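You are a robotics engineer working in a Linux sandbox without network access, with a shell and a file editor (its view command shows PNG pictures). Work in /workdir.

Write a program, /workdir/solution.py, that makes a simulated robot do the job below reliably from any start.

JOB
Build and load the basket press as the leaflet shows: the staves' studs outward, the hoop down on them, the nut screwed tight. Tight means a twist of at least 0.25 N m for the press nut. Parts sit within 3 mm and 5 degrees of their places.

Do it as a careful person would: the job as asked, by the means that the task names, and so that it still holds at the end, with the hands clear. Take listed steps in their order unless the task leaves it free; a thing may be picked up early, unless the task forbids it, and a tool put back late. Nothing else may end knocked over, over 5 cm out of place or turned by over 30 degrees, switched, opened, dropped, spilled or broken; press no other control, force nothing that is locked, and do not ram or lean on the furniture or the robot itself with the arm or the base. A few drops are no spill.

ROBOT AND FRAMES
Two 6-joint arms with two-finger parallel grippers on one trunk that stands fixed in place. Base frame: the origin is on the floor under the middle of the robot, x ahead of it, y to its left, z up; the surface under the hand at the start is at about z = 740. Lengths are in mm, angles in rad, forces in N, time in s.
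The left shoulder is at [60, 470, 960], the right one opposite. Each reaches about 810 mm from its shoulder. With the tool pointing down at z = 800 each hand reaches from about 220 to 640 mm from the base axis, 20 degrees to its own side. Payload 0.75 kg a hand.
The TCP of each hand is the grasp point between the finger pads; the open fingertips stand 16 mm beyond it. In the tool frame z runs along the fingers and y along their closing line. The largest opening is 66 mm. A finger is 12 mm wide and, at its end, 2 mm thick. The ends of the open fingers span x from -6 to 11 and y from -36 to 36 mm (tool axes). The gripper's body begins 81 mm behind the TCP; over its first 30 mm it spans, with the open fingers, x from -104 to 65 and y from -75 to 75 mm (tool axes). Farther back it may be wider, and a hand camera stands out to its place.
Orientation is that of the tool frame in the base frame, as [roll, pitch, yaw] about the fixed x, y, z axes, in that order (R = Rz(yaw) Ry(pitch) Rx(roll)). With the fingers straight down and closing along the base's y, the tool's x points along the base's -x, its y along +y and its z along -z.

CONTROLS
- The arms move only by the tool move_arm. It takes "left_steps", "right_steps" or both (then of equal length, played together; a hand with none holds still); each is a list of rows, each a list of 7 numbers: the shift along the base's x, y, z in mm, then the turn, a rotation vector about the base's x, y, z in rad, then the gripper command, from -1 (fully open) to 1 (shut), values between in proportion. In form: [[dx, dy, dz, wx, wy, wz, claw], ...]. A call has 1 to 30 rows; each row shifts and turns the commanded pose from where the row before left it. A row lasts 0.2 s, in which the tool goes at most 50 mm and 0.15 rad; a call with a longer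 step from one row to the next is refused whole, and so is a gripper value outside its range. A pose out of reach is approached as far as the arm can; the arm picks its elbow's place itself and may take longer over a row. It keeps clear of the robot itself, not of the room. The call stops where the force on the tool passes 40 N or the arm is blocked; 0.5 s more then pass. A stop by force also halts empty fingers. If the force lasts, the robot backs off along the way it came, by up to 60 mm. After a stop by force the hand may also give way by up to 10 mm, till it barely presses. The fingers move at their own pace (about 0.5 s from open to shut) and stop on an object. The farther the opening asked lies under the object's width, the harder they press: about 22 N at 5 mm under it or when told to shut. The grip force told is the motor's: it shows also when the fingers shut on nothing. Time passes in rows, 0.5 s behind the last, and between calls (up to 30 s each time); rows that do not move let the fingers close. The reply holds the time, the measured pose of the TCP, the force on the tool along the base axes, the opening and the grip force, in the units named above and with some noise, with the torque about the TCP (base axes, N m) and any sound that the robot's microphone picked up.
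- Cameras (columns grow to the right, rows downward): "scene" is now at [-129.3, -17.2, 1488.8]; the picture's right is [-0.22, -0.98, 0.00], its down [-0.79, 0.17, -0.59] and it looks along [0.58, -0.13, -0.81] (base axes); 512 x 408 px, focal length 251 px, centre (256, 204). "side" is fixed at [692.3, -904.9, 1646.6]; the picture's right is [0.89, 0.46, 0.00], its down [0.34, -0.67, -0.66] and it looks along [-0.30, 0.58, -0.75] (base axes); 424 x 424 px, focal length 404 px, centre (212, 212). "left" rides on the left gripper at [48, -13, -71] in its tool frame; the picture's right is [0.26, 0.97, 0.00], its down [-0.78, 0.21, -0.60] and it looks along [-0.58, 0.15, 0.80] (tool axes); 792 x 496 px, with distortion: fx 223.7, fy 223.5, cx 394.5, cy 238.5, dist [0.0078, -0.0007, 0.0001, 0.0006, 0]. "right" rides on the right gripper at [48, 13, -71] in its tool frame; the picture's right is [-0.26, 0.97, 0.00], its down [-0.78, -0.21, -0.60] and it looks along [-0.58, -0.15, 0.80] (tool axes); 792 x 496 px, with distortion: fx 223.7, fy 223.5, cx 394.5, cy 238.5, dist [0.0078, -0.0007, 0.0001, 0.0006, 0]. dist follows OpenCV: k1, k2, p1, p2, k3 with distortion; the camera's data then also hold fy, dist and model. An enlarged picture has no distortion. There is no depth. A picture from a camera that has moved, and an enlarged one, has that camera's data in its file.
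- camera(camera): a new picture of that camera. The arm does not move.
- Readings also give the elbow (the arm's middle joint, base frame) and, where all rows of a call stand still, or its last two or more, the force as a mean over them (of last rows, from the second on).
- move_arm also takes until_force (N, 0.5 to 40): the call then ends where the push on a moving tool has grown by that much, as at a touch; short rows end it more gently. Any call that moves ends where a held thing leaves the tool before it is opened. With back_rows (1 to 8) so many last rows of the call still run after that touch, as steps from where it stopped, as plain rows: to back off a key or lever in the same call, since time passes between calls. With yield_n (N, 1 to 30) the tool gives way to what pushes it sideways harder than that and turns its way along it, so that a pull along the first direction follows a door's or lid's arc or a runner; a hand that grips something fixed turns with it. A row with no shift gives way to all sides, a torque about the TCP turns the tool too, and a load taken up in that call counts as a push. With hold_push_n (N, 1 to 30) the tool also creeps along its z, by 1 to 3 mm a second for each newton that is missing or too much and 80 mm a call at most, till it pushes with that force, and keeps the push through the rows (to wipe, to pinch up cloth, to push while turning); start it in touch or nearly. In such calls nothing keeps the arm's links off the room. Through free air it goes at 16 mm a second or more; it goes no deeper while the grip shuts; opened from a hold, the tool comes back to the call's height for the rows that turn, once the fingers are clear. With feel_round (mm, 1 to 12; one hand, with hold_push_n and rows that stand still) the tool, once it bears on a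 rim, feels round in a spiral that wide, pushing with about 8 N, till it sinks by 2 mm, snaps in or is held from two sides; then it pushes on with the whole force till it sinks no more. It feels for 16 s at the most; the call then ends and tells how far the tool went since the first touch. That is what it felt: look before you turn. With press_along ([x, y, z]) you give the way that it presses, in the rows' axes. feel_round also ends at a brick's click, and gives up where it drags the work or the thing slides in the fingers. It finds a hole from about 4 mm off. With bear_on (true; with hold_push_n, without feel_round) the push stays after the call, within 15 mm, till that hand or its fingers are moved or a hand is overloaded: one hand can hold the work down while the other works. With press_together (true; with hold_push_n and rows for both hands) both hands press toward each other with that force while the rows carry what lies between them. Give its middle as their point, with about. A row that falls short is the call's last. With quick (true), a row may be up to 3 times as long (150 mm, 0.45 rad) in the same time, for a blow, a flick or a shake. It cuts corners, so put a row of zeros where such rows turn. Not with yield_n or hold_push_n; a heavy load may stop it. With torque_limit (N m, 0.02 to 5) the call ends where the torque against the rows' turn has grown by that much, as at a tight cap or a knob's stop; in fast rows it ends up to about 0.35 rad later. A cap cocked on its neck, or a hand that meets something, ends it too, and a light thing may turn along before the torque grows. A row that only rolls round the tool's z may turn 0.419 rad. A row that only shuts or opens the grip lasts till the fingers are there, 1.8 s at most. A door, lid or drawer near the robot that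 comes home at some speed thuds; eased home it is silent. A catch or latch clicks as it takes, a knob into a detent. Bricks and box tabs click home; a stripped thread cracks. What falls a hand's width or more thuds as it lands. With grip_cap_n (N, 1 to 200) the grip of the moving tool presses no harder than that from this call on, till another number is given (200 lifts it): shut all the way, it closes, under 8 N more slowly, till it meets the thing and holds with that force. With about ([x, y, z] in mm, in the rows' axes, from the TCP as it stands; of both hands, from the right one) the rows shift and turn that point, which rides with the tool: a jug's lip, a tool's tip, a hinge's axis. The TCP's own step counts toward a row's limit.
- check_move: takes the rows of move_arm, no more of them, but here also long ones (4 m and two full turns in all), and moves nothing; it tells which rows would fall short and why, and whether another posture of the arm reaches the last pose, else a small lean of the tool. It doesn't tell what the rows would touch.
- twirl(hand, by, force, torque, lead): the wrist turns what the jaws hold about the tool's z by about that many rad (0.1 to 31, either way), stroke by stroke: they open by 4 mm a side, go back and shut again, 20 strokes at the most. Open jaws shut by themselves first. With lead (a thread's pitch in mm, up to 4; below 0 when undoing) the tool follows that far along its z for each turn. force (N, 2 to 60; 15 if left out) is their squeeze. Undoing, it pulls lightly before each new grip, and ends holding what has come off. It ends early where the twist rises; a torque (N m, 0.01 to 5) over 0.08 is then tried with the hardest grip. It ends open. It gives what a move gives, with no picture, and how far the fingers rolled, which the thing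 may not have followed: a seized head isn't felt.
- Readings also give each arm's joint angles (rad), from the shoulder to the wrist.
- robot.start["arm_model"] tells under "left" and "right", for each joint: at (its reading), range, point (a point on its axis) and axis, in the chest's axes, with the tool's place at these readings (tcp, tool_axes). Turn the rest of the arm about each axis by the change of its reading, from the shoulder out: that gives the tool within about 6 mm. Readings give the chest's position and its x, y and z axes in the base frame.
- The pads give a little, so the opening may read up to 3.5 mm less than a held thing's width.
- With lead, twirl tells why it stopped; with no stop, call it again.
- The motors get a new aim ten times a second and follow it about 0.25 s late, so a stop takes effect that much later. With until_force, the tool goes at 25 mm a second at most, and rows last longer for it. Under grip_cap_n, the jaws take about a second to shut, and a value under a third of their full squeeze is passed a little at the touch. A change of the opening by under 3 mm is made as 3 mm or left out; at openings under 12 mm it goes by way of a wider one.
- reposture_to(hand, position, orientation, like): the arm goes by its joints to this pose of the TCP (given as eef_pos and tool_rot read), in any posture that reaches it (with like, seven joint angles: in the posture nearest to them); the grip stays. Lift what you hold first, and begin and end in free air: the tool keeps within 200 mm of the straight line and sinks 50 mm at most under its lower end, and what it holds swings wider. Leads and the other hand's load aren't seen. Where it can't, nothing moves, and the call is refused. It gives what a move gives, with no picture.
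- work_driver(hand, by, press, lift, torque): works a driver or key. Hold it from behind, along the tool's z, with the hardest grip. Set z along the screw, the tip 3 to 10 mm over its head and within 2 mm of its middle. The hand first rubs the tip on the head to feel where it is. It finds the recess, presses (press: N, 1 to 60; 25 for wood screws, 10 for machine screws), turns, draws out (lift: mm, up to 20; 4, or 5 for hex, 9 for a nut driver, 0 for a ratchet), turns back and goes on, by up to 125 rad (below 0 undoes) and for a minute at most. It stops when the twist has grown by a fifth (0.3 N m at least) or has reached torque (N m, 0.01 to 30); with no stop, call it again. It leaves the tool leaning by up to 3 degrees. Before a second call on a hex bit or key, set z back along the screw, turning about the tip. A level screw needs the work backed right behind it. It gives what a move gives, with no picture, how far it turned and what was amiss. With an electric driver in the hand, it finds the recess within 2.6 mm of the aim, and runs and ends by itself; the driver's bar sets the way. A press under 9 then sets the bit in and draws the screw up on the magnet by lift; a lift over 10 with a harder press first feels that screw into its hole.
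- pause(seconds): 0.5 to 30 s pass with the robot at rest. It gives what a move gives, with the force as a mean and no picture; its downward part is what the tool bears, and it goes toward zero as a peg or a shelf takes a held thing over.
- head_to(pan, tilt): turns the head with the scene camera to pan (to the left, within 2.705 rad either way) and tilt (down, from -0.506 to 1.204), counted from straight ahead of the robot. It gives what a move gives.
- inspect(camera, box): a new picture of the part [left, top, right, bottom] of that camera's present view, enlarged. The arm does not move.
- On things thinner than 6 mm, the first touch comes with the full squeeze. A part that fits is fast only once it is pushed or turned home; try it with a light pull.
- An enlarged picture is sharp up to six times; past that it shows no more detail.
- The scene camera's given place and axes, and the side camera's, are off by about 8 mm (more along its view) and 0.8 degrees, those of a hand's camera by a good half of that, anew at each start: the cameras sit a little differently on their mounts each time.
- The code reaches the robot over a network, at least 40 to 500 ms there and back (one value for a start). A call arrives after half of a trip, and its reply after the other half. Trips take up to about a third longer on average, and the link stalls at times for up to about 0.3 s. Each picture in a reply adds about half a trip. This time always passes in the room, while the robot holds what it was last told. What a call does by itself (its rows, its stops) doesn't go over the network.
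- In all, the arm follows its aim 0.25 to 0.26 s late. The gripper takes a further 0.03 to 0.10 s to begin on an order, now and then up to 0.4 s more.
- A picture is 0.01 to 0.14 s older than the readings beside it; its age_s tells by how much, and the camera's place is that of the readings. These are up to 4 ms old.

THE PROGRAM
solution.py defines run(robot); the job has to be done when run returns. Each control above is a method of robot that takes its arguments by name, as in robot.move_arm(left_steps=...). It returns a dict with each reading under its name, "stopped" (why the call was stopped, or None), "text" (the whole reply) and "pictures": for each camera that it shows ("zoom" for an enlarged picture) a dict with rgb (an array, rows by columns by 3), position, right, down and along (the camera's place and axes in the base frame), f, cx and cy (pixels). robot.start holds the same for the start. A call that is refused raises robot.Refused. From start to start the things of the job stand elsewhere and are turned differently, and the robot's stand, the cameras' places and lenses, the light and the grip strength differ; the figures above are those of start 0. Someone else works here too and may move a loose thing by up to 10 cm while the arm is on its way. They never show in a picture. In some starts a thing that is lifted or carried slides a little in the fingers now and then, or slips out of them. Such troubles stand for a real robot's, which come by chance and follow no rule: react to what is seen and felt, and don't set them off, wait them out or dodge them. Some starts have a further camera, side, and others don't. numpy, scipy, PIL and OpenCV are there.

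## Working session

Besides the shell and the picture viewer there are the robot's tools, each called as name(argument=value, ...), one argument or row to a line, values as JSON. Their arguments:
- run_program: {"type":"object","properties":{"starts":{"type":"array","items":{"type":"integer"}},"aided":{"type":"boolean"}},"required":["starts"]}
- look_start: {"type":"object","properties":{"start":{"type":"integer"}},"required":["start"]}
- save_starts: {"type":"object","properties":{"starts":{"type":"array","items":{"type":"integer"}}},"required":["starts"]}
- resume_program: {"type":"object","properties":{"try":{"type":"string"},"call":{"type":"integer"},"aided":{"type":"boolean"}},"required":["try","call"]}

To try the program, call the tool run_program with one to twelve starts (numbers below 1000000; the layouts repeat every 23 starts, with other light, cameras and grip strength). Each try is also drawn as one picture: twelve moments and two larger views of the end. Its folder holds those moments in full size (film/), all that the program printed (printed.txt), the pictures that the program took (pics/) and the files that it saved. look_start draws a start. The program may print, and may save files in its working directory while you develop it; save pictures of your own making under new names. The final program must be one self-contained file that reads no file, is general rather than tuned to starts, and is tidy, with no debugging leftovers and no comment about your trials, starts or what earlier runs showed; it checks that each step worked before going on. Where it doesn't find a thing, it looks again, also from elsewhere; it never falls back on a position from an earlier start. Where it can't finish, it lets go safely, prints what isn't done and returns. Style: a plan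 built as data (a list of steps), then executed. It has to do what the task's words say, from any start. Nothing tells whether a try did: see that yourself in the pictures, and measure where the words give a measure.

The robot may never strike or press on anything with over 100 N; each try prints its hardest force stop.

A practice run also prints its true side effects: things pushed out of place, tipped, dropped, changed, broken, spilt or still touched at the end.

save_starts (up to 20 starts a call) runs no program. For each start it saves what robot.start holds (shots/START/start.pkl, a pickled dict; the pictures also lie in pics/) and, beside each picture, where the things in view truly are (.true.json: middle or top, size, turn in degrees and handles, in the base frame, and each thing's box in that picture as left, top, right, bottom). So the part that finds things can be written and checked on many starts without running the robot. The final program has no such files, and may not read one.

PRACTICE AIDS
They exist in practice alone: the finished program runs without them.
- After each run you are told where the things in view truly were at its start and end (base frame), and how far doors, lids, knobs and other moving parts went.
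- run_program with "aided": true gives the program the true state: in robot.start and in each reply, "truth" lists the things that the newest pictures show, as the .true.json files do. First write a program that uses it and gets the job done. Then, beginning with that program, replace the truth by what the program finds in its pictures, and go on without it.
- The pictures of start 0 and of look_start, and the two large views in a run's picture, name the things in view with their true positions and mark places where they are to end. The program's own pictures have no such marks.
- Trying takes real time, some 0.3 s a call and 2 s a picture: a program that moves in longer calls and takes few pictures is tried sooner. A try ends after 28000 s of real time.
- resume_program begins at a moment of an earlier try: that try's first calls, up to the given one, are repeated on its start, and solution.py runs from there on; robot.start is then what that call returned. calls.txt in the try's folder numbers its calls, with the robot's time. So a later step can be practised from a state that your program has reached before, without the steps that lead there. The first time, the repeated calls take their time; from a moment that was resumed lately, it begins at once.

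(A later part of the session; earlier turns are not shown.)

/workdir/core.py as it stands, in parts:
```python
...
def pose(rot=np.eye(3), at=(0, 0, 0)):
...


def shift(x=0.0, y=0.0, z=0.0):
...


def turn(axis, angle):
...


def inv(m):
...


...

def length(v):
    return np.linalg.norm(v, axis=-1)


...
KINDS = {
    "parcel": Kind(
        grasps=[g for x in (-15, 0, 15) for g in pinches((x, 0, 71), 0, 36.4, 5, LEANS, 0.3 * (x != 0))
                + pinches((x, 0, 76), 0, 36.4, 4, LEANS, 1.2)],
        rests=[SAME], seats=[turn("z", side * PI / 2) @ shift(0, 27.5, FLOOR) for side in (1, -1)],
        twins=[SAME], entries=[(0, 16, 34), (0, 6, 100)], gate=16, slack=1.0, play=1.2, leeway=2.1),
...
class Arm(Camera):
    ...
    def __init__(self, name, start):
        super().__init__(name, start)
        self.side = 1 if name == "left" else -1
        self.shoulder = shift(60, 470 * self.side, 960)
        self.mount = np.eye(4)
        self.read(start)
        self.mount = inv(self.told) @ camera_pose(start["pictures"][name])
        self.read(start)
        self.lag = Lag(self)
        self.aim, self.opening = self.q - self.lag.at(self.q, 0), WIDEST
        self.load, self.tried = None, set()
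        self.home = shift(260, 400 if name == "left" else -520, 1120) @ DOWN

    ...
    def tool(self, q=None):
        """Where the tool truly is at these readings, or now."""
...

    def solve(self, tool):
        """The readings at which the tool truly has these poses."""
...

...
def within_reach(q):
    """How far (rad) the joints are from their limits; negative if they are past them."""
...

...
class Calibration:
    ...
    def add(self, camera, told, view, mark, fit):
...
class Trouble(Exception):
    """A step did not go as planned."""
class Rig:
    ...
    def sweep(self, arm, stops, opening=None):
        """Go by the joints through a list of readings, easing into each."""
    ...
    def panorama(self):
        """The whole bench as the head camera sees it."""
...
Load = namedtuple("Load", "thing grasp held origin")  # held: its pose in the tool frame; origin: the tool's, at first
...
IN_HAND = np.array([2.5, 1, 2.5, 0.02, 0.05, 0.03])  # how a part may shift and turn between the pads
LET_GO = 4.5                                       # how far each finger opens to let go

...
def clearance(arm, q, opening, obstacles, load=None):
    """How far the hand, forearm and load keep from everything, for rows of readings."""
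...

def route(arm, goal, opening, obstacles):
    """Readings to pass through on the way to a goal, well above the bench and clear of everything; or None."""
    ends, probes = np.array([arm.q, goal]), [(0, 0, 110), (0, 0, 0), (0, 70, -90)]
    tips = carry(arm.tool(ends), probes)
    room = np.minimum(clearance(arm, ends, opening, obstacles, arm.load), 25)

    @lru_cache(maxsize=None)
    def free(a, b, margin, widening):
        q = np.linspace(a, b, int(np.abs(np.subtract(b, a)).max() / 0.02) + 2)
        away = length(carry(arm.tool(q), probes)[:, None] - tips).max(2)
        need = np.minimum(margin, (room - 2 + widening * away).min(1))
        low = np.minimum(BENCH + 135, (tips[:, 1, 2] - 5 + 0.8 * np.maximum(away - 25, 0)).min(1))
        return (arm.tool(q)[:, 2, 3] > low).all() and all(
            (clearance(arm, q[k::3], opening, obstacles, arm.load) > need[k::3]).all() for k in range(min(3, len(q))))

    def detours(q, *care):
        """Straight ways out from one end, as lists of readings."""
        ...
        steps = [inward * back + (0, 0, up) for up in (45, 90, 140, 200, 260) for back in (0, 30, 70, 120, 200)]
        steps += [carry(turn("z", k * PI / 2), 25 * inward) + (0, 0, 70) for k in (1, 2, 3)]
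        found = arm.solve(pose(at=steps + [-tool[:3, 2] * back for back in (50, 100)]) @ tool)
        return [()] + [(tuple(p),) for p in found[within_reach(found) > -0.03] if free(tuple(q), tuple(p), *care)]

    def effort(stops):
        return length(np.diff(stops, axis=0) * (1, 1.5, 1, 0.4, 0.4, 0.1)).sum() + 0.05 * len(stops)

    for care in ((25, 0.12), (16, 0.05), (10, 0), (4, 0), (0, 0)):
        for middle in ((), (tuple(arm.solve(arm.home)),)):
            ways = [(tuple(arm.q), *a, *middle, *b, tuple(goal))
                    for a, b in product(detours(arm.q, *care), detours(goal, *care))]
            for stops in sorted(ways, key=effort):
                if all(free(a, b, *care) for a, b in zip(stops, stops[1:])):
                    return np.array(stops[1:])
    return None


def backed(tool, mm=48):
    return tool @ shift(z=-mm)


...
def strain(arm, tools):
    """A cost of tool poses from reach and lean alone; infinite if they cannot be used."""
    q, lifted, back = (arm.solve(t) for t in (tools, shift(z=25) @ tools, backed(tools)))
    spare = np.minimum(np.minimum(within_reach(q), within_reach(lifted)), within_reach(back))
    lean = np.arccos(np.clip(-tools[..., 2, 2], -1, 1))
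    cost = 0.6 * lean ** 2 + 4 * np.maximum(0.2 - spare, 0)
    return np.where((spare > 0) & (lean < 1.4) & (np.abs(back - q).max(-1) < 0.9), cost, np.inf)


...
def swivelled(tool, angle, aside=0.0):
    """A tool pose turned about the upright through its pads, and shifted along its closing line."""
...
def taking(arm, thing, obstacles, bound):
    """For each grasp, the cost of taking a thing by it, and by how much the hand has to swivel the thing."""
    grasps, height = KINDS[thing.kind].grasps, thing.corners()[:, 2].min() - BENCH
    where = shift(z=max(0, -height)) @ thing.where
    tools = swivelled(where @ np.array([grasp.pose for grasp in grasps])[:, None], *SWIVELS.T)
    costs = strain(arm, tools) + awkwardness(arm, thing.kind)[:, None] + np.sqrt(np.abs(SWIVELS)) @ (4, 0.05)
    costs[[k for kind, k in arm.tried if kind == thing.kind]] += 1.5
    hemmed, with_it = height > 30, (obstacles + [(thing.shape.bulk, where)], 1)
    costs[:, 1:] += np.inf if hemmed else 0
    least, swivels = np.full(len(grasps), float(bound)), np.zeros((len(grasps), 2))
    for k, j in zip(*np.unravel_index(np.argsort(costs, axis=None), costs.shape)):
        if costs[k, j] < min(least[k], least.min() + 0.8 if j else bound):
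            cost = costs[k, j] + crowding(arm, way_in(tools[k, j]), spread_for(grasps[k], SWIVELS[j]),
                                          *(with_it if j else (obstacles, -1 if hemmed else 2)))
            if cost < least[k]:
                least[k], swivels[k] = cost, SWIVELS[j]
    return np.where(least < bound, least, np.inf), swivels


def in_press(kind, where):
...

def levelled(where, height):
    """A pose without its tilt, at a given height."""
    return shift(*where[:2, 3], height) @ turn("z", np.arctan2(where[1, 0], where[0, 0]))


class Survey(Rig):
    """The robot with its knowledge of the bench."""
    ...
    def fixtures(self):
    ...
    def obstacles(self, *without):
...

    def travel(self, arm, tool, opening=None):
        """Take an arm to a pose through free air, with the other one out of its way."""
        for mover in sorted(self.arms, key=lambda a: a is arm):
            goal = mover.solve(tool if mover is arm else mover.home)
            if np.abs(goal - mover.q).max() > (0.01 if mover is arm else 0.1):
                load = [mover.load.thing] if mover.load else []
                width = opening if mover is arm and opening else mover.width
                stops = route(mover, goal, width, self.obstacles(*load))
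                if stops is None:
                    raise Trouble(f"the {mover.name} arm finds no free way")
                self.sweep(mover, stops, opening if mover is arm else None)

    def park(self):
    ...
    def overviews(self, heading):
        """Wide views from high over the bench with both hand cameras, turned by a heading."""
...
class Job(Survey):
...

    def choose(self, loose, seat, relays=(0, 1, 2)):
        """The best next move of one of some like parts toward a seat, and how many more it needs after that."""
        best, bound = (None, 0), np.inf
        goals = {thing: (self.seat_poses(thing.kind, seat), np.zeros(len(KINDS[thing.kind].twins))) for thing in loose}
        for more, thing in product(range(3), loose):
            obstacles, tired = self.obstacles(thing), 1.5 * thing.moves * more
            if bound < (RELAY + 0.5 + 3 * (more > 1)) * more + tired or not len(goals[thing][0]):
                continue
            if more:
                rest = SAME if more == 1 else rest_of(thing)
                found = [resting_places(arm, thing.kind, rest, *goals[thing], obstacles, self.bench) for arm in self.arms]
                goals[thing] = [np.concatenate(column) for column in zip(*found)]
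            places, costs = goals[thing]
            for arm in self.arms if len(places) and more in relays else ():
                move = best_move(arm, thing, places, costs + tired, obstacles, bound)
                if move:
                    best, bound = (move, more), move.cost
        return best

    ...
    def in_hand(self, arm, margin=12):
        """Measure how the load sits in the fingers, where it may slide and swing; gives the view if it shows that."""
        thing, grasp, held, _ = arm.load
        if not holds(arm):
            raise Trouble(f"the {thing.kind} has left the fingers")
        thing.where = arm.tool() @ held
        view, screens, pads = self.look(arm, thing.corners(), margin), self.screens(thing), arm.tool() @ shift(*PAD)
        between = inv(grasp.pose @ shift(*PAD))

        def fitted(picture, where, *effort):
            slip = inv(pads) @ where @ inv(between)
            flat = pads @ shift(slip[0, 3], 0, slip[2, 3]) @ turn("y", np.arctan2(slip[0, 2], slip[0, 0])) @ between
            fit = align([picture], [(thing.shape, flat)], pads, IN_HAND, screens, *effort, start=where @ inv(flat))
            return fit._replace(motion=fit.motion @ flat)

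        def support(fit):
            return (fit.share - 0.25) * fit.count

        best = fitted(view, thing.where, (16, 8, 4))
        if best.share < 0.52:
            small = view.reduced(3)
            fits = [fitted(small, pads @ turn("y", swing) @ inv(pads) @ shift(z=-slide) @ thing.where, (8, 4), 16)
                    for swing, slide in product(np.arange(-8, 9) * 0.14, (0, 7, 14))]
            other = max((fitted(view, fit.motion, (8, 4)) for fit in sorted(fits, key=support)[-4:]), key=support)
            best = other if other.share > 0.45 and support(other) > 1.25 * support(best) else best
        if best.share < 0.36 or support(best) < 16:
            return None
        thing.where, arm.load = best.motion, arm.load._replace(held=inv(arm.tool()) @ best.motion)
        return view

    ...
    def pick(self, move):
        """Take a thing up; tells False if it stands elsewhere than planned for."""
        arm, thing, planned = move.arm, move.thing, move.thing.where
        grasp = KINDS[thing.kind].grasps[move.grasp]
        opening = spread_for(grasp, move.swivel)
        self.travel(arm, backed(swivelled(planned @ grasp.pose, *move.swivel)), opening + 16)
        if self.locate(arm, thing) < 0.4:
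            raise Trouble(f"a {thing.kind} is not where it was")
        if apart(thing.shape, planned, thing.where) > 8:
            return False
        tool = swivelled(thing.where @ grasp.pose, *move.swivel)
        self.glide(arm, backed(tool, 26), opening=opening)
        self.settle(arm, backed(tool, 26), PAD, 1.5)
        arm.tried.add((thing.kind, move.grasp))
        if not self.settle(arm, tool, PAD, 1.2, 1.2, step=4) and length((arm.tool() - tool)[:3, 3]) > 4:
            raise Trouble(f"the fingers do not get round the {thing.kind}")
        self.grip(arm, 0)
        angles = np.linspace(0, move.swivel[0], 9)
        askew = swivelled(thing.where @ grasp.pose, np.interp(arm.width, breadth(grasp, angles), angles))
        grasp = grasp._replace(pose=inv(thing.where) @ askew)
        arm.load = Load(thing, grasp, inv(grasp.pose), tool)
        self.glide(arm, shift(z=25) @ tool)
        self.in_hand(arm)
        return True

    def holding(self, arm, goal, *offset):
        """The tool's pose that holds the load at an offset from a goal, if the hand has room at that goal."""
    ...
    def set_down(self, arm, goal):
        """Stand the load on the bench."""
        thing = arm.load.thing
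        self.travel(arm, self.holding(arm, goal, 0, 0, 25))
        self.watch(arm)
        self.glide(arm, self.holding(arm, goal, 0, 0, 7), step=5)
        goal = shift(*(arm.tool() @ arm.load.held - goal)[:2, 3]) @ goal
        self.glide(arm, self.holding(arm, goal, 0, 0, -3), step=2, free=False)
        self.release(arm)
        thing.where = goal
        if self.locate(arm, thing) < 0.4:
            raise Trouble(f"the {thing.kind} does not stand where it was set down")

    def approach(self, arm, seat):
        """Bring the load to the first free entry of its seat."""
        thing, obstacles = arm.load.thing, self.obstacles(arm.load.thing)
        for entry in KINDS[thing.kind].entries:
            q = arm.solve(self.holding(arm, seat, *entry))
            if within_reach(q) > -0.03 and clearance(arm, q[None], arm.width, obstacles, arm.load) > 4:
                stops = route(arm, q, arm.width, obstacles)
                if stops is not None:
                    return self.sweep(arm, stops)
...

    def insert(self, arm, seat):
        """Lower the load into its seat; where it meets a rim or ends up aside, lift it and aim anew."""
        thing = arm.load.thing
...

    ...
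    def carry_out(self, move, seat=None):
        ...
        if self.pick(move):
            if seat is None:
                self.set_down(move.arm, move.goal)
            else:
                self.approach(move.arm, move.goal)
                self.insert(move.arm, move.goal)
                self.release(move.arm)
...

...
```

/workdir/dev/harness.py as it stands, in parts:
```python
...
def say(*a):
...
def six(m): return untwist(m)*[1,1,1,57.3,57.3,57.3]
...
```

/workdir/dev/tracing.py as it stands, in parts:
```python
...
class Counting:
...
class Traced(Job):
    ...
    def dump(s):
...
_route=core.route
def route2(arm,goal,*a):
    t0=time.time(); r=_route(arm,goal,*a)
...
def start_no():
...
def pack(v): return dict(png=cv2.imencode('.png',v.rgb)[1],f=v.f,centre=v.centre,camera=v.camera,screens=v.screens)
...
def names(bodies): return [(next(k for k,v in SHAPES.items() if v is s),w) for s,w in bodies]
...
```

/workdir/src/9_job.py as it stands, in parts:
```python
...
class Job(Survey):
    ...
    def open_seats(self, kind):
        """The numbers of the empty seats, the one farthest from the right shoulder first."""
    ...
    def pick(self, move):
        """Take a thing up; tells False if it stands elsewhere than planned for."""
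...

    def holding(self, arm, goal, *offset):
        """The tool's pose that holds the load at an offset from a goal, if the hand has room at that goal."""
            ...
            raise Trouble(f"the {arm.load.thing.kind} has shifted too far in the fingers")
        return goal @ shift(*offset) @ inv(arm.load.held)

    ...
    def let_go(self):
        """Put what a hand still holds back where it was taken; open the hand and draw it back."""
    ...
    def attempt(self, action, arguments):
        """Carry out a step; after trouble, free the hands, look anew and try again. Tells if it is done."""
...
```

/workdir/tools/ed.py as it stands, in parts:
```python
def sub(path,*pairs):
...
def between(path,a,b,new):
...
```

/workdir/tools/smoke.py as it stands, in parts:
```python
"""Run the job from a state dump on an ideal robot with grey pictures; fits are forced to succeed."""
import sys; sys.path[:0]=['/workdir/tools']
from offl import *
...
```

```bash
cd /workdir; cat > /tmp/e.py <<'E'
import sys; sys.path.insert(0,'/workdir/tools')
from ed import *
sub('7_plan.py',
'''def route(arm, goal, opening, obstacles):
    """Readings to pass through on the way to a goal, well above the bench and clear of everything; or None."""
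    ends, probes = np.array([arm.q, goal]), [(0, 0, 110), (0, 0, 0), (0, 70, -90)]
''','''def route(arm, start, goal, opening, obstacles, load, cares=CARES):
    """Readings to pass through on the way to a goal, well above the bench and clear of everything; or None."""
    ends, probes = np.array([start, goal]), [(0, 0, 110), (0, 0, 0), (0, 70, -90)]
''',
'opening, obstacles, arm.load), 25)','opening, obstacles, load), 25)',
'opening, obstacles, arm.load) > need','opening, obstacles, load) > need',
'for care in ((25, 0.12), (16, 0.05), (10, 0), (4, 0), (0, 0)):','for care in cares:',
'ways = [(tuple(arm.q),','ways = [(tuple(start),','product(detours(arm.q, *care)','product(detours(start, *care)',
'LET_GO = 4.5 ','CARES = [(25, 0.12), (16, 0.05), (10, 0), (4, 0), (0, 0)]  # the room kept on a way, and how it grows from its ends\nLIFT = 25                                          # how far a part is lifted before it is carried\nLET_GO = 4.5 ',
'''def backed(tool, mm=48):''','''def delivery(arm, start, load, goal, obstacles, cares=CARES):
    """A route with a load to the first free entry of its goal, or None."""
    kind = load.thing.kind
    for entry in pose(at=KINDS[kind].entries) @ inv(load.held) if in_press(kind, goal) else [None]:
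        q = arm.solve(shift(z=LIFT) @ goal @ inv(load.held) if entry is None else goal @ entry)
        if within_reach(q) > -0.03 and clearance(arm, q[None], load.grasp.width, obstacles, load) > 4:
            stops = route(arm, start, q, load.grasp.width, obstacles, load, cares)
            if stops is not None:
                return stops
    return None


def backed(tool, mm=48):''',
'''    for entry in pose(at=KINDS[kind].entries) @ inv(load.held) if in_press(kind, goal) else [None]:
        q = arm.solve(shift(z=LIFT) @ goal @ inv(load.held) if entry is None else goal @ entry)
''','''    for entry in KINDS[kind].entries if in_press(kind, goal) else [(0, 0, LIFT)]:
        q = arm.solve(shift(*levelled(goal, 0)[:3, :3] @ entry) @ goal @ inv(load.held))
''',
'shift(z=25) @ tools','shift(z=LIFT) @ tools',
'''    costs[[k for kind, k in arm.tried if kind == thing.kind]] += 1.5
''','''    costs += 1.5 * np.array([[arm.tried.count((thing.kind, k))] for k in range(len(grasps))])
''')
sub('5_arms.py','None, set()','None, []')
sub('8_survey.py','route(mover, goal, width, self.obstacles(*load))','route(mover, mover.q, goal, width, self.obstacles(*load), mover.load)',
'''def levelled(where, height):
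    """A pose without its tilt, at a given height."""
    return shift(*where[:2, 3], height) @ turn("z", np.arctan2(where[1, 0], where[0, 0]))


''','',
'''    def travel(self, arm, tool, opening=None):
        """Take an arm to a pose through free air, with the other one out of its way."""
''','''    def travel(self, arm, tool, opening=None):
        """Take an arm to a pose through free air, with the other one out of its way."""
''')
sub('1_geo.py','''def length(v):''','''def levelled(where, height):
    """A pose without its tilt, at a given height."""
    return shift(*where[:2, 3], height) @ turn("z", np.arctan2(where[1, 0], where[0, 0]))


def length(v):''')
sub('9_job.py',
'''    def choose(self, loose, seat, relays=(0, 1, 2)):
        """The best next''','''    def choose(self, loose, seat, relays=(0, 1, 2)):
        """Like cheapest, but of the moves for which there is a free way."""
        for _ in range(8):
            move, more = self.cheapest(loose, seat, relays)
            if not move:
                break
            arm, thing, grasp = move.arm, move.thing, KINDS[move.thing.kind].grasps[move.grasp]
            start = arm.solve(shift(z=LIFT) @ swivelled(thing.where @ grasp.pose, *move.swivel))
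            load = Load(thing, grasp, inv(grasp.pose), None)
            if delivery(arm, start, load, move.goal, self.obstacles(thing), CARES[3:4]) is not None:
                break
            arm.tried.append((thing.kind, move.grasp))
        return move, more

    def cheapest(self, loose, seat, relays):
        """The best next''',
'arm.tried.add(','arm.tried.append(',
'shift(z=25) @ tool)','shift(z=LIFT) @ tool)',
'''        self.travel(arm, self.holding(arm, goal, 0, 0, 25))
''','',
'''            if seat is None:
                self.set_down(move.arm, move.goal)
            else:
                self.approach(move.arm, move.goal)
''','''            self.deliver(move.arm, move.goal)
            if seat is None:
                self.set_down(move.arm, move.goal)
            else:
''',
'''        if best.share < 0.52:
''','''        if best.count < 70 and best.share > 0.25:
            return view
        if best.share < 0.52:
''')
between('9_job.py','    def approach(self','    def insert(','''    def deliver(self, arm, goal):
        """Carry the load to just before its goal."""
        self.holding(arm, goal)
        stops = delivery(arm, arm.q, arm.load, goal, self.obstacles(arm.load.thing))
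        if stops is None:
            raise Trouble(f"the {arm.load.thing.kind} cannot be brought to its place")
        self.sweep(arm, stops)

''')
E
python3 /tmp/e.py && bash tools/build.sh; grep -n -B2 -A3 "def insert" core.py; sed -i 's/def route2(arm,goal,\*a):/def route2(arm,goal,*a):/' dev/tracing.py; export OMP_NUM_THREADS=1; sed -i 's/job.__dict__.update(U(open(f,.rb.)).load()); return job/job.__dict__.update(U(open(f,"rb")).load())\n    for a in job.arms: a.tried=list(a.tried)\n    return job/' tools/offl.py; python3 tools/smoke.py runs/028_start99 99 2>&1| tail -4
```

```text
1607-        self.sweep(arm, stops)
1608-
1609:    def insert(self, arm, seat):
1610-        """Lower the load into its seat; where it meets a rim or ends up aside, lift it and aim anew."""
1611-        thing = arm.load.thing
1612-        kind, sole = KINDS[thing.kind], thing.shape.corners[thing.shape.corners[:, 2] < 1]
Trouble: the nut has seized above the blocks
Trouble: the nut has seized above the blocks
The press is built and the nut is tight.
697 calls 106s
```

```bash
cd /workdir; cat > /tmp/e.py <<'E'
import sys; sys.path.insert(0,'/workdir/tools')
from ed import *
sub('1_geo.py','''def length(v):''','''def beside(where, offset):
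    """A pose moved by an offset along its own heading, across it, and straight up."""
    return shift(*levelled(where, 0)[:3, :3] @ offset) @ where


def length(v):''')
sub('7_plan.py','shift(*levelled(goal, 0)[:3, :3] @ entry) @ goal @ inv','beside(goal, entry) @ inv')
sub('9_job.py','def holding(self, arm, goal, *offset):','def holding(self, arm, goal, x=0.0, y=0.0, z=0.0):','return goal @ shift(*offset) @ inv','return beside(goal, (x, y, z)) @ inv',
'if best.count < 70 and best.share > 0.25:','if best.count < 70:')
E
python3 /tmp/e.py && bash tools/build.sh; cat dev/wrapper.py; cat dev/harness.py
cat > dev/drops.py <<'E'
"""Dev only: drop parts on purpose during their carry, and keep pictures of where they end."""
from tracing import *
class Dropping(Counting):
    cut=None; truth=[]
    def __getattr__(s,name):
        f=Counting.__getattr__(s,name)
        def call(**k):
            hit=False
            if name=='move_arm' and s.cut is not None:
                key=[x for x in k if x.endswith('steps')][0]; rows=[list(r) for r in k[key]]
                if s.cut<len(rows):
                    rows=rows[:s.cut+2]; hit=True
                    for r in rows[s.cut:]: r[6]=s.claw
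                    k[key]=rows; s.cut=None
                else: s.cut-=len(rows)
            r=f(**k)
            if r.get('truth'): s.truth=r['truth']
            if hit: r=dict(r,stopped='dropped')
            return r
        return call
def rows_of(job,arm,stops):
    n=[0]; p=job.play; aim=arm.aim
    job.play=lambda arm,aims,*a,**k:n.__setitem__(0,len(aims)); learn=arm.lag.learn; arm.lag.learn=lambda *a:None
    job.sweep(arm,stops); del job.play; del arm.lag.learn; return n[0]
def drop(job,kind,rng,gone,share=None):
    loose=[t for t in job.things if t.kind==kind and t.seat is None and t not in gone]
    seats=job.open_seats(kind); m,more=job.choose([loose[rng.integers(len(loose))]],seats[rng.integers(len(seats))])
    if not m or not job.pick(m): return
    arm=m.arm; stops=delivery(arm,arm.q,arm.load,m.goal,job.obstacles(m.thing)); n=rows_of(job,arm,stops)
    job.robot.cut=int((rng.random() if share is None else share)*(n-2)); job.robot.claw=1-2*(arm.load.grasp.width+8)/66; c=job.robot.cut
    try: job.sweep(arm,stops)
    except Trouble: pass
    m.thing.where=arm.tool()@arm.load.held; arm.opening=arm.load.grasp.width+8; arm.load=None; gone.append(m.thing)
    say('DROP',kind,'row',c,'of',n,six(m.thing.where).round())
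    job.let_go()
def main(robot):
    job=Traced(robot); job.robot=Dropping(robot,job.robot.n); rng=np.random.default_rng(start_no()); gone=[]
    for a in('find_fixtures','calibrate','take_stock'): job.attempt(a,())
    groups=[['parcel','stave','board'],['stave','nut','block'],['parcel','stave','hoop'],['stave','board','block'],['stave','stave']]
    for i,g in enumerate(groups):
        for kind in g:
            try: drop(job,kind,rng,gone)
            except Trouble as e:
                say('trouble',e)
                try: job.let_go()
                except Trouble: pass
            for t in gone:
                if t in job.things: job.things.remove(t)
        job.park(); views=[job.panorama()]; T=job.robot.robot.camera(camera='scene').get('truth'); job.robot.n+=1; views+=job.overviews(0)
        pickle.dump(dict(views=[pack(v) for v in views],fixtures=names(job.fixtures()),things=[(t.kind,t.where) for t in job.things],gone=[(t.kind,t.where) for t in gone],truth=T),open('drop%d.pkl'%i,'wb'))
        cv2.imwrite('drop%d.jpg'%i,views[0].rgb[...,::-1]); job.dump()
E
sed 's/tracing/drops/g' dev/wrapper.py > solution.py; cat solution.py; OMP_NUM_THREADS=1 python3 tools/smoke.py runs/028_start99 99 2>&1| tail -2
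```

```text
import sys
sys.path.insert(0,'/workdir/dev')
from tracing import main
def run(robot): main(robot)
"""Dev only: cached calibration, truth, logging."""
import sys, pickle, glob, os, time
sys.path[:0]=['/workdir','/workdir/tools']
import numpy as np, cv2
import core
from core import *
np.set_printoptions(precision=2,suppress=True,linewidth=190)
LOGF=None; COUNT=[0]
def say(*a):
    global LOGF
    if LOGF is None: LOGF=open('log.txt','w')
    print(*a,file=LOGF,flush=True)
def six(m): return untwist(m)*[1,1,1,57.3,57.3,57.3]
def key(start): return tuple(np.round(start['pictures']['scene']['position'],0))+(round(start['pictures']['scene']['f']),)
def cached(rig,start):
    for f in sorted(glob.glob('/workdir/runs/*/survey.pkl')):
        d=pickle.load(open(f,'rb'))
        if key(d['start'])==key(start):
            for c in rig.calibration.cameras:
                c.error=d['errors'][c.name]
                if c.name!='scene': c.mount=Arm(c.name,d['start']).mount; c.read(start)
            rig.calibration.marks=d['marks']; return d
def layout_of(start):
    import json
    best=None
    for s in range(23):
        d=pickle.load(open(f'/workdir/shots/{s}/start.pkl','rb'))
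        e=np.abs(np.array(d['left_eef_pos'])-start['left_eef_pos']).sum()+np.abs(np.array(d['right_eef_pos'])-start['right_eef_pos']).sum()
        if best is None or e<best[0]: best=(e,s)
    return best[1]
def true_pose(t):
    n=t['name'].split()[1]; x,y,z=t['centre']
    W=shift(x,y,t['foot_top_z'][0])@turn('z',np.radians(t['yaw']))
    if n=='stave':
        if t['tilt']>45: W=W@turn('z',np.pi)@KINDS['stave'].rests[1]
        else: W=W@turn('z',np.pi)@shift(0,-2.5,0)
    return n,W
def truth_things(s):
    from truth import truth
    return [Thing(*true_pose(t)) for t in truth(s)]
def overlay(view,bodies,screens=(),col=(0,255,255),img=None):
    if img is None:
        img=view.rgb[...,::-1].astype(float); img=np.clip(img*np.clip(115/np.median(img[...,1]),1,3),0,255).astype(np.uint8).copy()
    for k,(sh,W) in enumerate(bodies):
        for p in sight(view,sh,W,[(s,w,0) for j,(s,w) in enumerate(bodies) if j!=k]+list(screens),3000)[1]:
            cv2.circle(img,tuple((p*16).round().astype(int)),10,col,-1,cv2.LINE_AA,4)
    return img
def save(tag,img):
    COUNT[0]+=1; cv2.imwrite('o%03d_%s.jpg'%(COUNT[0],tag),img,[cv2.IMWRITE_JPEG_QUALITY,90]); return COUNT[0]
def bench(job):
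    pts=np.vstack([t.corners() for t in job.things]+[carry(W,s.corners) for s,W in job.fixtures()])
    job.bench=Bulk([prism(pts[:,:2],BENCH-100,BENCH+100)])
import sys
sys.path.insert(0,'/workdir/dev')
from drops import main
def run(robot): main(robot)
The press is built and the nut is tight.
697 calls 104s
```

run_program(
  starts=[52,54,101,102],
  aided=true,
)

```text
start 52: the program ran to its end; ended at 979 s after 481 calls; force stops 0; side effects: none; picture: runs/029_start52/film.png
truly, at the start (base frame, mm): oak stave middle [604.0, 101.0, 792.0], turned -113.0 degrees; oak stave middle [575.0, -106.0, 792.0], turned 119.0 degrees; oak stave middle [602.0, 298.0, 792.0], turned 23.0 degrees; oak stave middle [585.0, 157.0, 792.0], turned 156.0 degrees; oak stave middle [521.0, -22.0, 792.0], turned -165.0 degrees; oak stave middle [358.0, 74.0, 792.0], turned -165.0 degrees; oak stave middle [345.0, 133.0, 792.0], turned -134.0 degrees; oak stave middle [614.0, -174.0, 747.0], turned -108.0 degrees; iron hoop middle [510.0, -323.0, 748.0], turned -77.0 degrees; pomace parcel middle [336.0, -6.0, 780.0], turned 85.0 degrees; half board middle [365.0, -305.0, 753.0], turned -84.0 degrees; press block middle [254.0, -431.0, 753.0], turned -38.0 degrees; pomace parcel middle [348.0, 245.0, 780.0], turned 73.0 degrees; half board middle [344.0, -471.0, 753.0], turned -110.0 degrees; press block middle [582.0, -625.0, 753.0], turned 65.0 degrees; press nut middle [289.0, -241.0, 756.0], turned -87.0 degrees
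truly, at the end (base frame, mm): oak stave middle [604.0, 101.0, 792.0], turned -113.0 degrees; oak stave middle [575.0, -106.0, 792.0], turned 119.0 degrees; oak stave middle [602.0, 298.0, 792.0], turned 23.0 degrees; oak stave middle [455.0, 16.0, 771.0], turned 138.0 degrees; oak stave middle [505.0, -40.0, 792.0], turned -165.0 degrees; oak stave middle [327.0, 139.0, 746.0], turned -163.0 degrees; oak stave middle [384.0, 185.0, 746.0], turned 162.0 degrees; oak stave middle [575.0, -200.0, 747.0], turned -72.0 degrees; iron hoop middle [516.0, -344.0, 748.0], turned -77.0 degrees; pomace parcel middle [330.0, 0.0, 780.0], turned 109.0 degrees; half board middle [365.0, -307.0, 753.0], turned -83.0 degrees; press block middle [412.0, -108.0, 819.0], turned 88.0 degrees; pomace parcel middle [362.0, 51.0, 767.0], turned 20.0 degrees; half board middle [458.0, -402.0, 754.0], turned -81.0 degrees; press block middle [596.0, -456.0, 753.0], turned 35.0 degrees; press nut middle [279.0, -251.0, 756.0], turned -82.0 degrees

start 54: the program ran to its end; ended at 922 s after 446 calls; force stops 0; side effects: bp stave on the floor; bp hoop was dropped, not set down; bp nut was dropped, not set down; bp pulp was dropped, not set down; picture: runs/029_start54/film.png
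truly, at the start (base frame, mm): oak stave middle [597.0, 382.0, 792.0], turned -80.0 degrees; oak stave middle [576.0, 171.0, 792.0], turned -54.0 degrees; oak stave middle [618.0, -59.0, 747.0], turned -81.0 degrees; oak stave middle [250.0, -28.0, 792.0], turned 175.0 degrees; oak stave middle [607.0, 111.0, 792.0], turned 131.0 degrees; oak stave middle [573.0, 12.0, 792.0], turned 145.0 degrees; oak stave middle [630.0, 281.0, 792.0], turned 20.0 degrees; oak stave middle [437.0, 72.0, 792.0], turned -179.0 degrees; iron hoop middle [545.0, -263.0, 748.0], turned 81.0 degrees; pomace parcel middle [328.0, 188.0, 780.0], turned -178.0 degrees; half board middle [333.0, -197.0, 753.0], turned -117.0 degrees; press block middle [318.0, -573.0, 753.0], turned -124.0 degrees; pomace parcel middle [281.0, 308.0, 780.0], turned 128.0 degrees; half board middle [372.0, -336.0, 753.0], turned 122.0 degrees; press block middle [473.0, -415.0, 753.0], turned -51.0 degrees; press nut middle [373.0, 313.0, 756.0], turned -2.0 degrees
truly, at the end (base frame, mm): oak stave middle [597.0, 382.0, 792.0], turned -80.0 degrees; oak stave middle [240.0, -15.0, 746.0], turned -61.0 degrees; oak stave middle [615.0, -64.0, 747.0], turned -55.0 degrees; oak stave middle [349.0, 79.0, 7.0], turned 134.0 degrees; oak stave middle [606.0, 109.0, 792.0], turned 131.0 degrees; oak stave middle [273.0, -206.0, 792.0], turned 90.0 degrees; oak stave middle [418.0, 90.0, 773.0], turned -90.0 degrees; oak stave middle [438.0, 72.0, 792.0], turned -179.0 degrees; iron hoop middle [543.0, -265.0, 748.0], turned 82.0 degrees; pomace parcel middle [253.0, 464.0, 758.0], turned 2.0 degrees; half board middle [216.0, -523.0, 753.0], turned -91.0 degrees; press block middle [469.0, -567.0, 753.0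], turned -106.0 degrees; pomace parcel middle [249.0, 252.0, 758.0], turned 141.0 degrees; half board middle [397.0, -321.0, 753.0], turned 125.0 degrees; press block middle [475.0, -181.0, 753.0], turned -73.0 degrees; press nut middle [320.0, -30.0, 756.0], turned -169.0 degrees

start 101: the program ran to its end; ended at 953 s after 434 calls; force stops 0; side effects: none; picture: runs/029_start101/film.png
truly, at the start (base frame, mm): oak stave middle [567.0, -67.0, 792.0], turned 53.0 degrees; oak stave middle [298.0, 75.0, 792.0], turned -101.0 degrees; oak stave middle [642.0, -179.0, 792.0], turned 126.0 degrees; oak stave middle [341.0, 141.0, 792.0], turned 168.0 degrees; oak stave middle [430.0, 285.0, 792.0], turned 143.0 degrees; oak stave middle [664.0, 216.0, 792.0], turned -39.0 degrees; oak stave middle [406.0, -23.0, 792.0], turned 159.0 degrees; oak stave middle [598.0, 337.0, 792.0], turned -18.0 degrees; iron hoop middle [546.0, -390.0, 748.0], turned 30.0 degrees; pomace parcel middle [400.0, 53.0, 780.0], turned -87.0 degrees; half board middle [335.0, -164.0, 753.0], turned 110.0 degrees; press block middle [342.0, -621.0, 753.0], turned -4.0 degrees; pomace parcel middle [353.0, 285.0, 780.0], turned 108.0 degrees; half board middle [434.0, -598.0, 753.0], turned -103.0 degrees; press block middle [352.0, -376.0, 753.0], turned 164.0 degrees; press nut middle [315.0, -6.0, 756.0], turned 64.0 degrees
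truly, at the end (base frame, mm): oak stave middle [506.0, -124.0, 813.0], turned -112.0 degrees; oak stave middle [276.0, -117.0, 746.0], turned -95.0 degrees; oak stave middle [684.0, -151.0, 746.0], turned 112.0 degrees; oak stave middle [345.0, 51.0, 758.0], turned -172.0 degrees; oak stave middle [430.0, 285.0, 792.0], turned 143.0 degrees; oak stave middle [663.0, 217.0, 792.0], turned -39.0 degrees; oak stave middle [420.0, 27.0, 746.0], turned 160.0 degrees; oak stave middle [574.0, 270.0, 792.0], turned -2.0 degrees; iron hoop middle [538.0, -324.0, 748.0], turned 48.0 degrees; pomace parcel middle [365.0, -76.0, 762.0], turned -23.0 degrees; half board middle [316.0, -207.0, 753.0], turned 127.0 degrees; press block middle [445.0, -12.0, 757.0], turned -101.0 degrees; pomace parcel middle [261.0, 122.0, 758.0], turned 51.0 degrees; half board middle [611.0, -201.0, 753.0], turned 98.0 degrees; press block middle [383.0, -354.0, 753.0], turned 160.0 degrees; press nut middle [421.0, -125.0, 818.0], turned -101.0 degrees

start 102: the program ran to its end; ended at 870 s after 455 calls; force stops 0; side effects: none; picture: runs/029_start102/film.png
truly, at the start (base frame, mm): oak stave middle [654.0, 111.0, 792.0], turned 174.0 degrees; oak stave middle [271.0, 210.0, 792.0], turned -66.0 degrees; oak stave middle [586.0, -30.0, 792.0], turned -93.0 degrees; oak stave middle [545.0, -213.0, 792.0], turned -163.0 degrees; oak stave middle [447.0, 327.0, 792.0], turned 137.0 degrees; oak stave middle [545.0, 320.0, 792.0], turned -14.0 degrees; oak stave middle [444.0, -35.0, 792.0], turned -152.0 degrees; oak stave middle [615.0, 244.0, 792.0], turned -164.0 degrees; iron hoop middle [501.0, -397.0, 748.0], turned -99.0 degrees; pomace parcel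 middle [318.0, 91.0, 780.0], turned -135.0 degrees; half board middle [251.0, -163.0, 753.0], turned -80.0 degrees; press block middle [382.0, -396.0, 753.0], turned 14.0 degrees; pomace parcel middle [359.0, 278.0, 780.0], turned 62.0 degrees; half board middle [314.0, -615.0, 753.0], turned 133.0 degrees; press block middle [495.0, -579.0, 753.0], turned -20.0 degrees; press nut middle [277.0, -43.0, 756.0], turned -50.0 degrees
truly, at the end (base frame, mm): oak stave middle [578.0, 186.0, 756.0], turned -100.0 degrees; oak stave middle [274.0, 190.0, 792.0], turned -68.0 degrees; oak stave middle [458.0, -115.0, 830.0], turned -35.0 degrees; oak stave middle [566.0, -180.0, 746.0], turned 121.0 degrees; oak stave middle [340.0, 35.0, 758.0], turned 57.0 degrees; oak stave middle [545.0, 320.0, 792.0], turned -14.0 degrees; oak stave middle [444.0, -35.0, 792.0], turned -152.0 degrees; oak stave middle [615.0, 244.0, 792.0], turned -164.0 degrees; iron hoop middle [477.0, -257.0, 802.0], turned -67.0 degrees; pomace parcel middle [545.0, -299.0, 758.0], turned -57.0 degrees; half board middle [281.0, -193.0, 765.0], turned -19.0 degrees; press block middle [456.0, -274.0, 753.0], turned 134.0 degrees; pomace parcel middle [374.0, 228.0, 780.0], turned 74.0 degrees; half board middle [336.0, -625.0, 753.0], turned 133.0 degrees; press block middle [522.0, -578.0, 753.0], turned -18.0 degrees; press nut middle [228.0, -16.0, 756.0], turned 139.0 degrees
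```

```bash
cd /workdir; cp dev/wrapper.py solution.py; grep -h -E "^DROP|^trouble" runs/029_start*/log.txt | cut -c1-100 | awk '{printf "%s; ", $0} NR%3==0{print ""}' | tr -s ' '; python3 - <<'E'
import cv2,numpy as np
ims=[]
for s in (52,54,101,102):
    im=cv2.imread(f'/workdir/runs/029_start{s}/drop4.jpg'); im=im.astype(float); im=np.clip(im*np.clip(115/np.median(im[...,1]),1,3),0,255).astype(np.uint8)
    ims.append(im); print(im.shape)
    cv2.imwrite(f'/tmp/d{s}.jpg',im)
E
```

```text
DROP parcel row 19 of 57 [385. -61. 951. 0. -15. -11.]; DROP stave row 27 of 48 [400. -91. 890. 32. -1. 141.]; DROP board row 22 of 26 [ 519. -159. 911. 0. -0. -90.]; 
DROP stave row 8 of 25 [ 543. 214. 812. 1. -0. -170.]; DROP nut row 19 of 22 [ 477. -154. 949. 0. -0. -150.]; DROP block row 28 of 37 [ 465. -109. 981. -1. -0. -89.]; 
DROP parcel row 17 of 40 [317. 105. 921. 13. -3. 165.]; DROP stave row 15 of 19 [422. -99. 834. 0. -0. 45.]; DROP hoop row 13 of 26 [ 518. -287. 970. -0. -1. 56.]; 
trouble a stave is not where it was; DROP board row 15 of 47 [ 325. -205. 986. -0. -2. 134.]; DROP block row 9 of 30 [ 402. -332. 893. 5. 3. 150.]; 
trouble a stave is not where it was; DROP stave row 1 of 32 [649. 190. 776. 1. -0. 139.]; DROP parcel row 17 of 32 [ 471. -140. 1014. -2. -0. -93.]; 
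DROP stave row 16 of 56 [561. 85. 875. -21. 15. 22.]; DROP board row 18 of 41 [ 304. -153. 870. 13. 1. -13.]; trouble a stave is not where it was; 
DROP nut row 17 of 33 [ 362. -112. 959. 0. -0. 69.]; DROP block row 6 of 28 [ 531. -547. 846. -1. 0. 169.]; DROP parcel row 10 of 32 [367. 210. 836. -1. 1. 93.]; 
DROP stave row 10 of 21 [409. -98. 896. 0. -0. 89.]; DROP hoop row 17 of 21 [ 426. -148. 927. 1. 0. -89.]; DROP stave row 68 of 76 [279. 61. 810. -0. 0. -29.]; 
DROP board row 5 of 33 [ 349. -610. 840. 3. 3. 132.]; DROP block row 14 of 22 [ 443. -222. 900. 0. -1. 75.]; DROP stave row 2 of 16 [271. 128. 788. -0. -0. 106.]; 
DROP stave row 1 of 29 [539. 327. 810. 0. -1. 166.]; DROP parcel row 18 of 34 [379. -51. 993. 1. -3. 88.]; trouble a stave is not where it was; 
DROP board row 10 of 21 [ 478. -326. 881. 0. -0. -101.]; DROP stave row 9 of 25 [425. 15. 839. -0. 1. -44.]; DROP nut row 0 of 23 [ 289. -240. 800. 0. -0. 95.]; 
DROP block row 33 of 37 [ 427. -114. 922. 0. -0. -90.]; trouble a parcel is not where it was; DROP stave row 4 of 44 [ 552. -229. 943. 76. 113. 60.]; 
DROP hoop row 3 of 45 [ 513. -351. 835. -1. -1. -77.]; trouble a stave is not where it was; DROP board row 2 of 44 [ 366. -307. 812. 2. -1. -84.]; 
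DROP block row 13 of 34 [ 589. -383. 908. 0. 1. 77.]; trouble a stave is not where it was; DROP stave row 5 of 14 [498. -46. 906. 0. 0. 15.]; 
DROP parcel row 31 of 62 [ 246. 391. 1032. 3. 31. -12.]; DROP stave row 12 of 24 [ 390. 143. 817. -5. -2. -107.]; DROP board row 23 of 54 [ 252. -520. 1090. -11. 11. -90.]; 
DROP stave row 4 of 39 [595. 113. 913. -0. -0. -50.]; DROP nut row 46 of 52 [410. -39. 989. 0. 1. -30.]; DROP block row 21 of 48 [ 453. -447. 864. -2. -12. 144.]; 
DROP parcel row 8 of 58 [285. 297. 860. -1. 33. 97.]; DROP stave row 56 of 75 [ 286. 35. 860. -1. -9. -155.]; DROP hoop row 7 of 22 [ 535. -241. 911. -1. -0. -98.]; 
DROP stave row 23 of 27 [ 262. -186. 774. -0. 0. -90.]; DROP board row 3 of 21 [ 392. -323. 843. -0. -2. 121.]; DROP block row 19 of 30 [ 423. -33. 1002. -0. 1. 94.]; 
DROP stave row 3 of 38 [ 551. -110. 895. 49. 93. 94.]; (1224, 2048, 3)
(816, 1536, 3)
(816, 2048, 3)
(816, 2048, 3)
```

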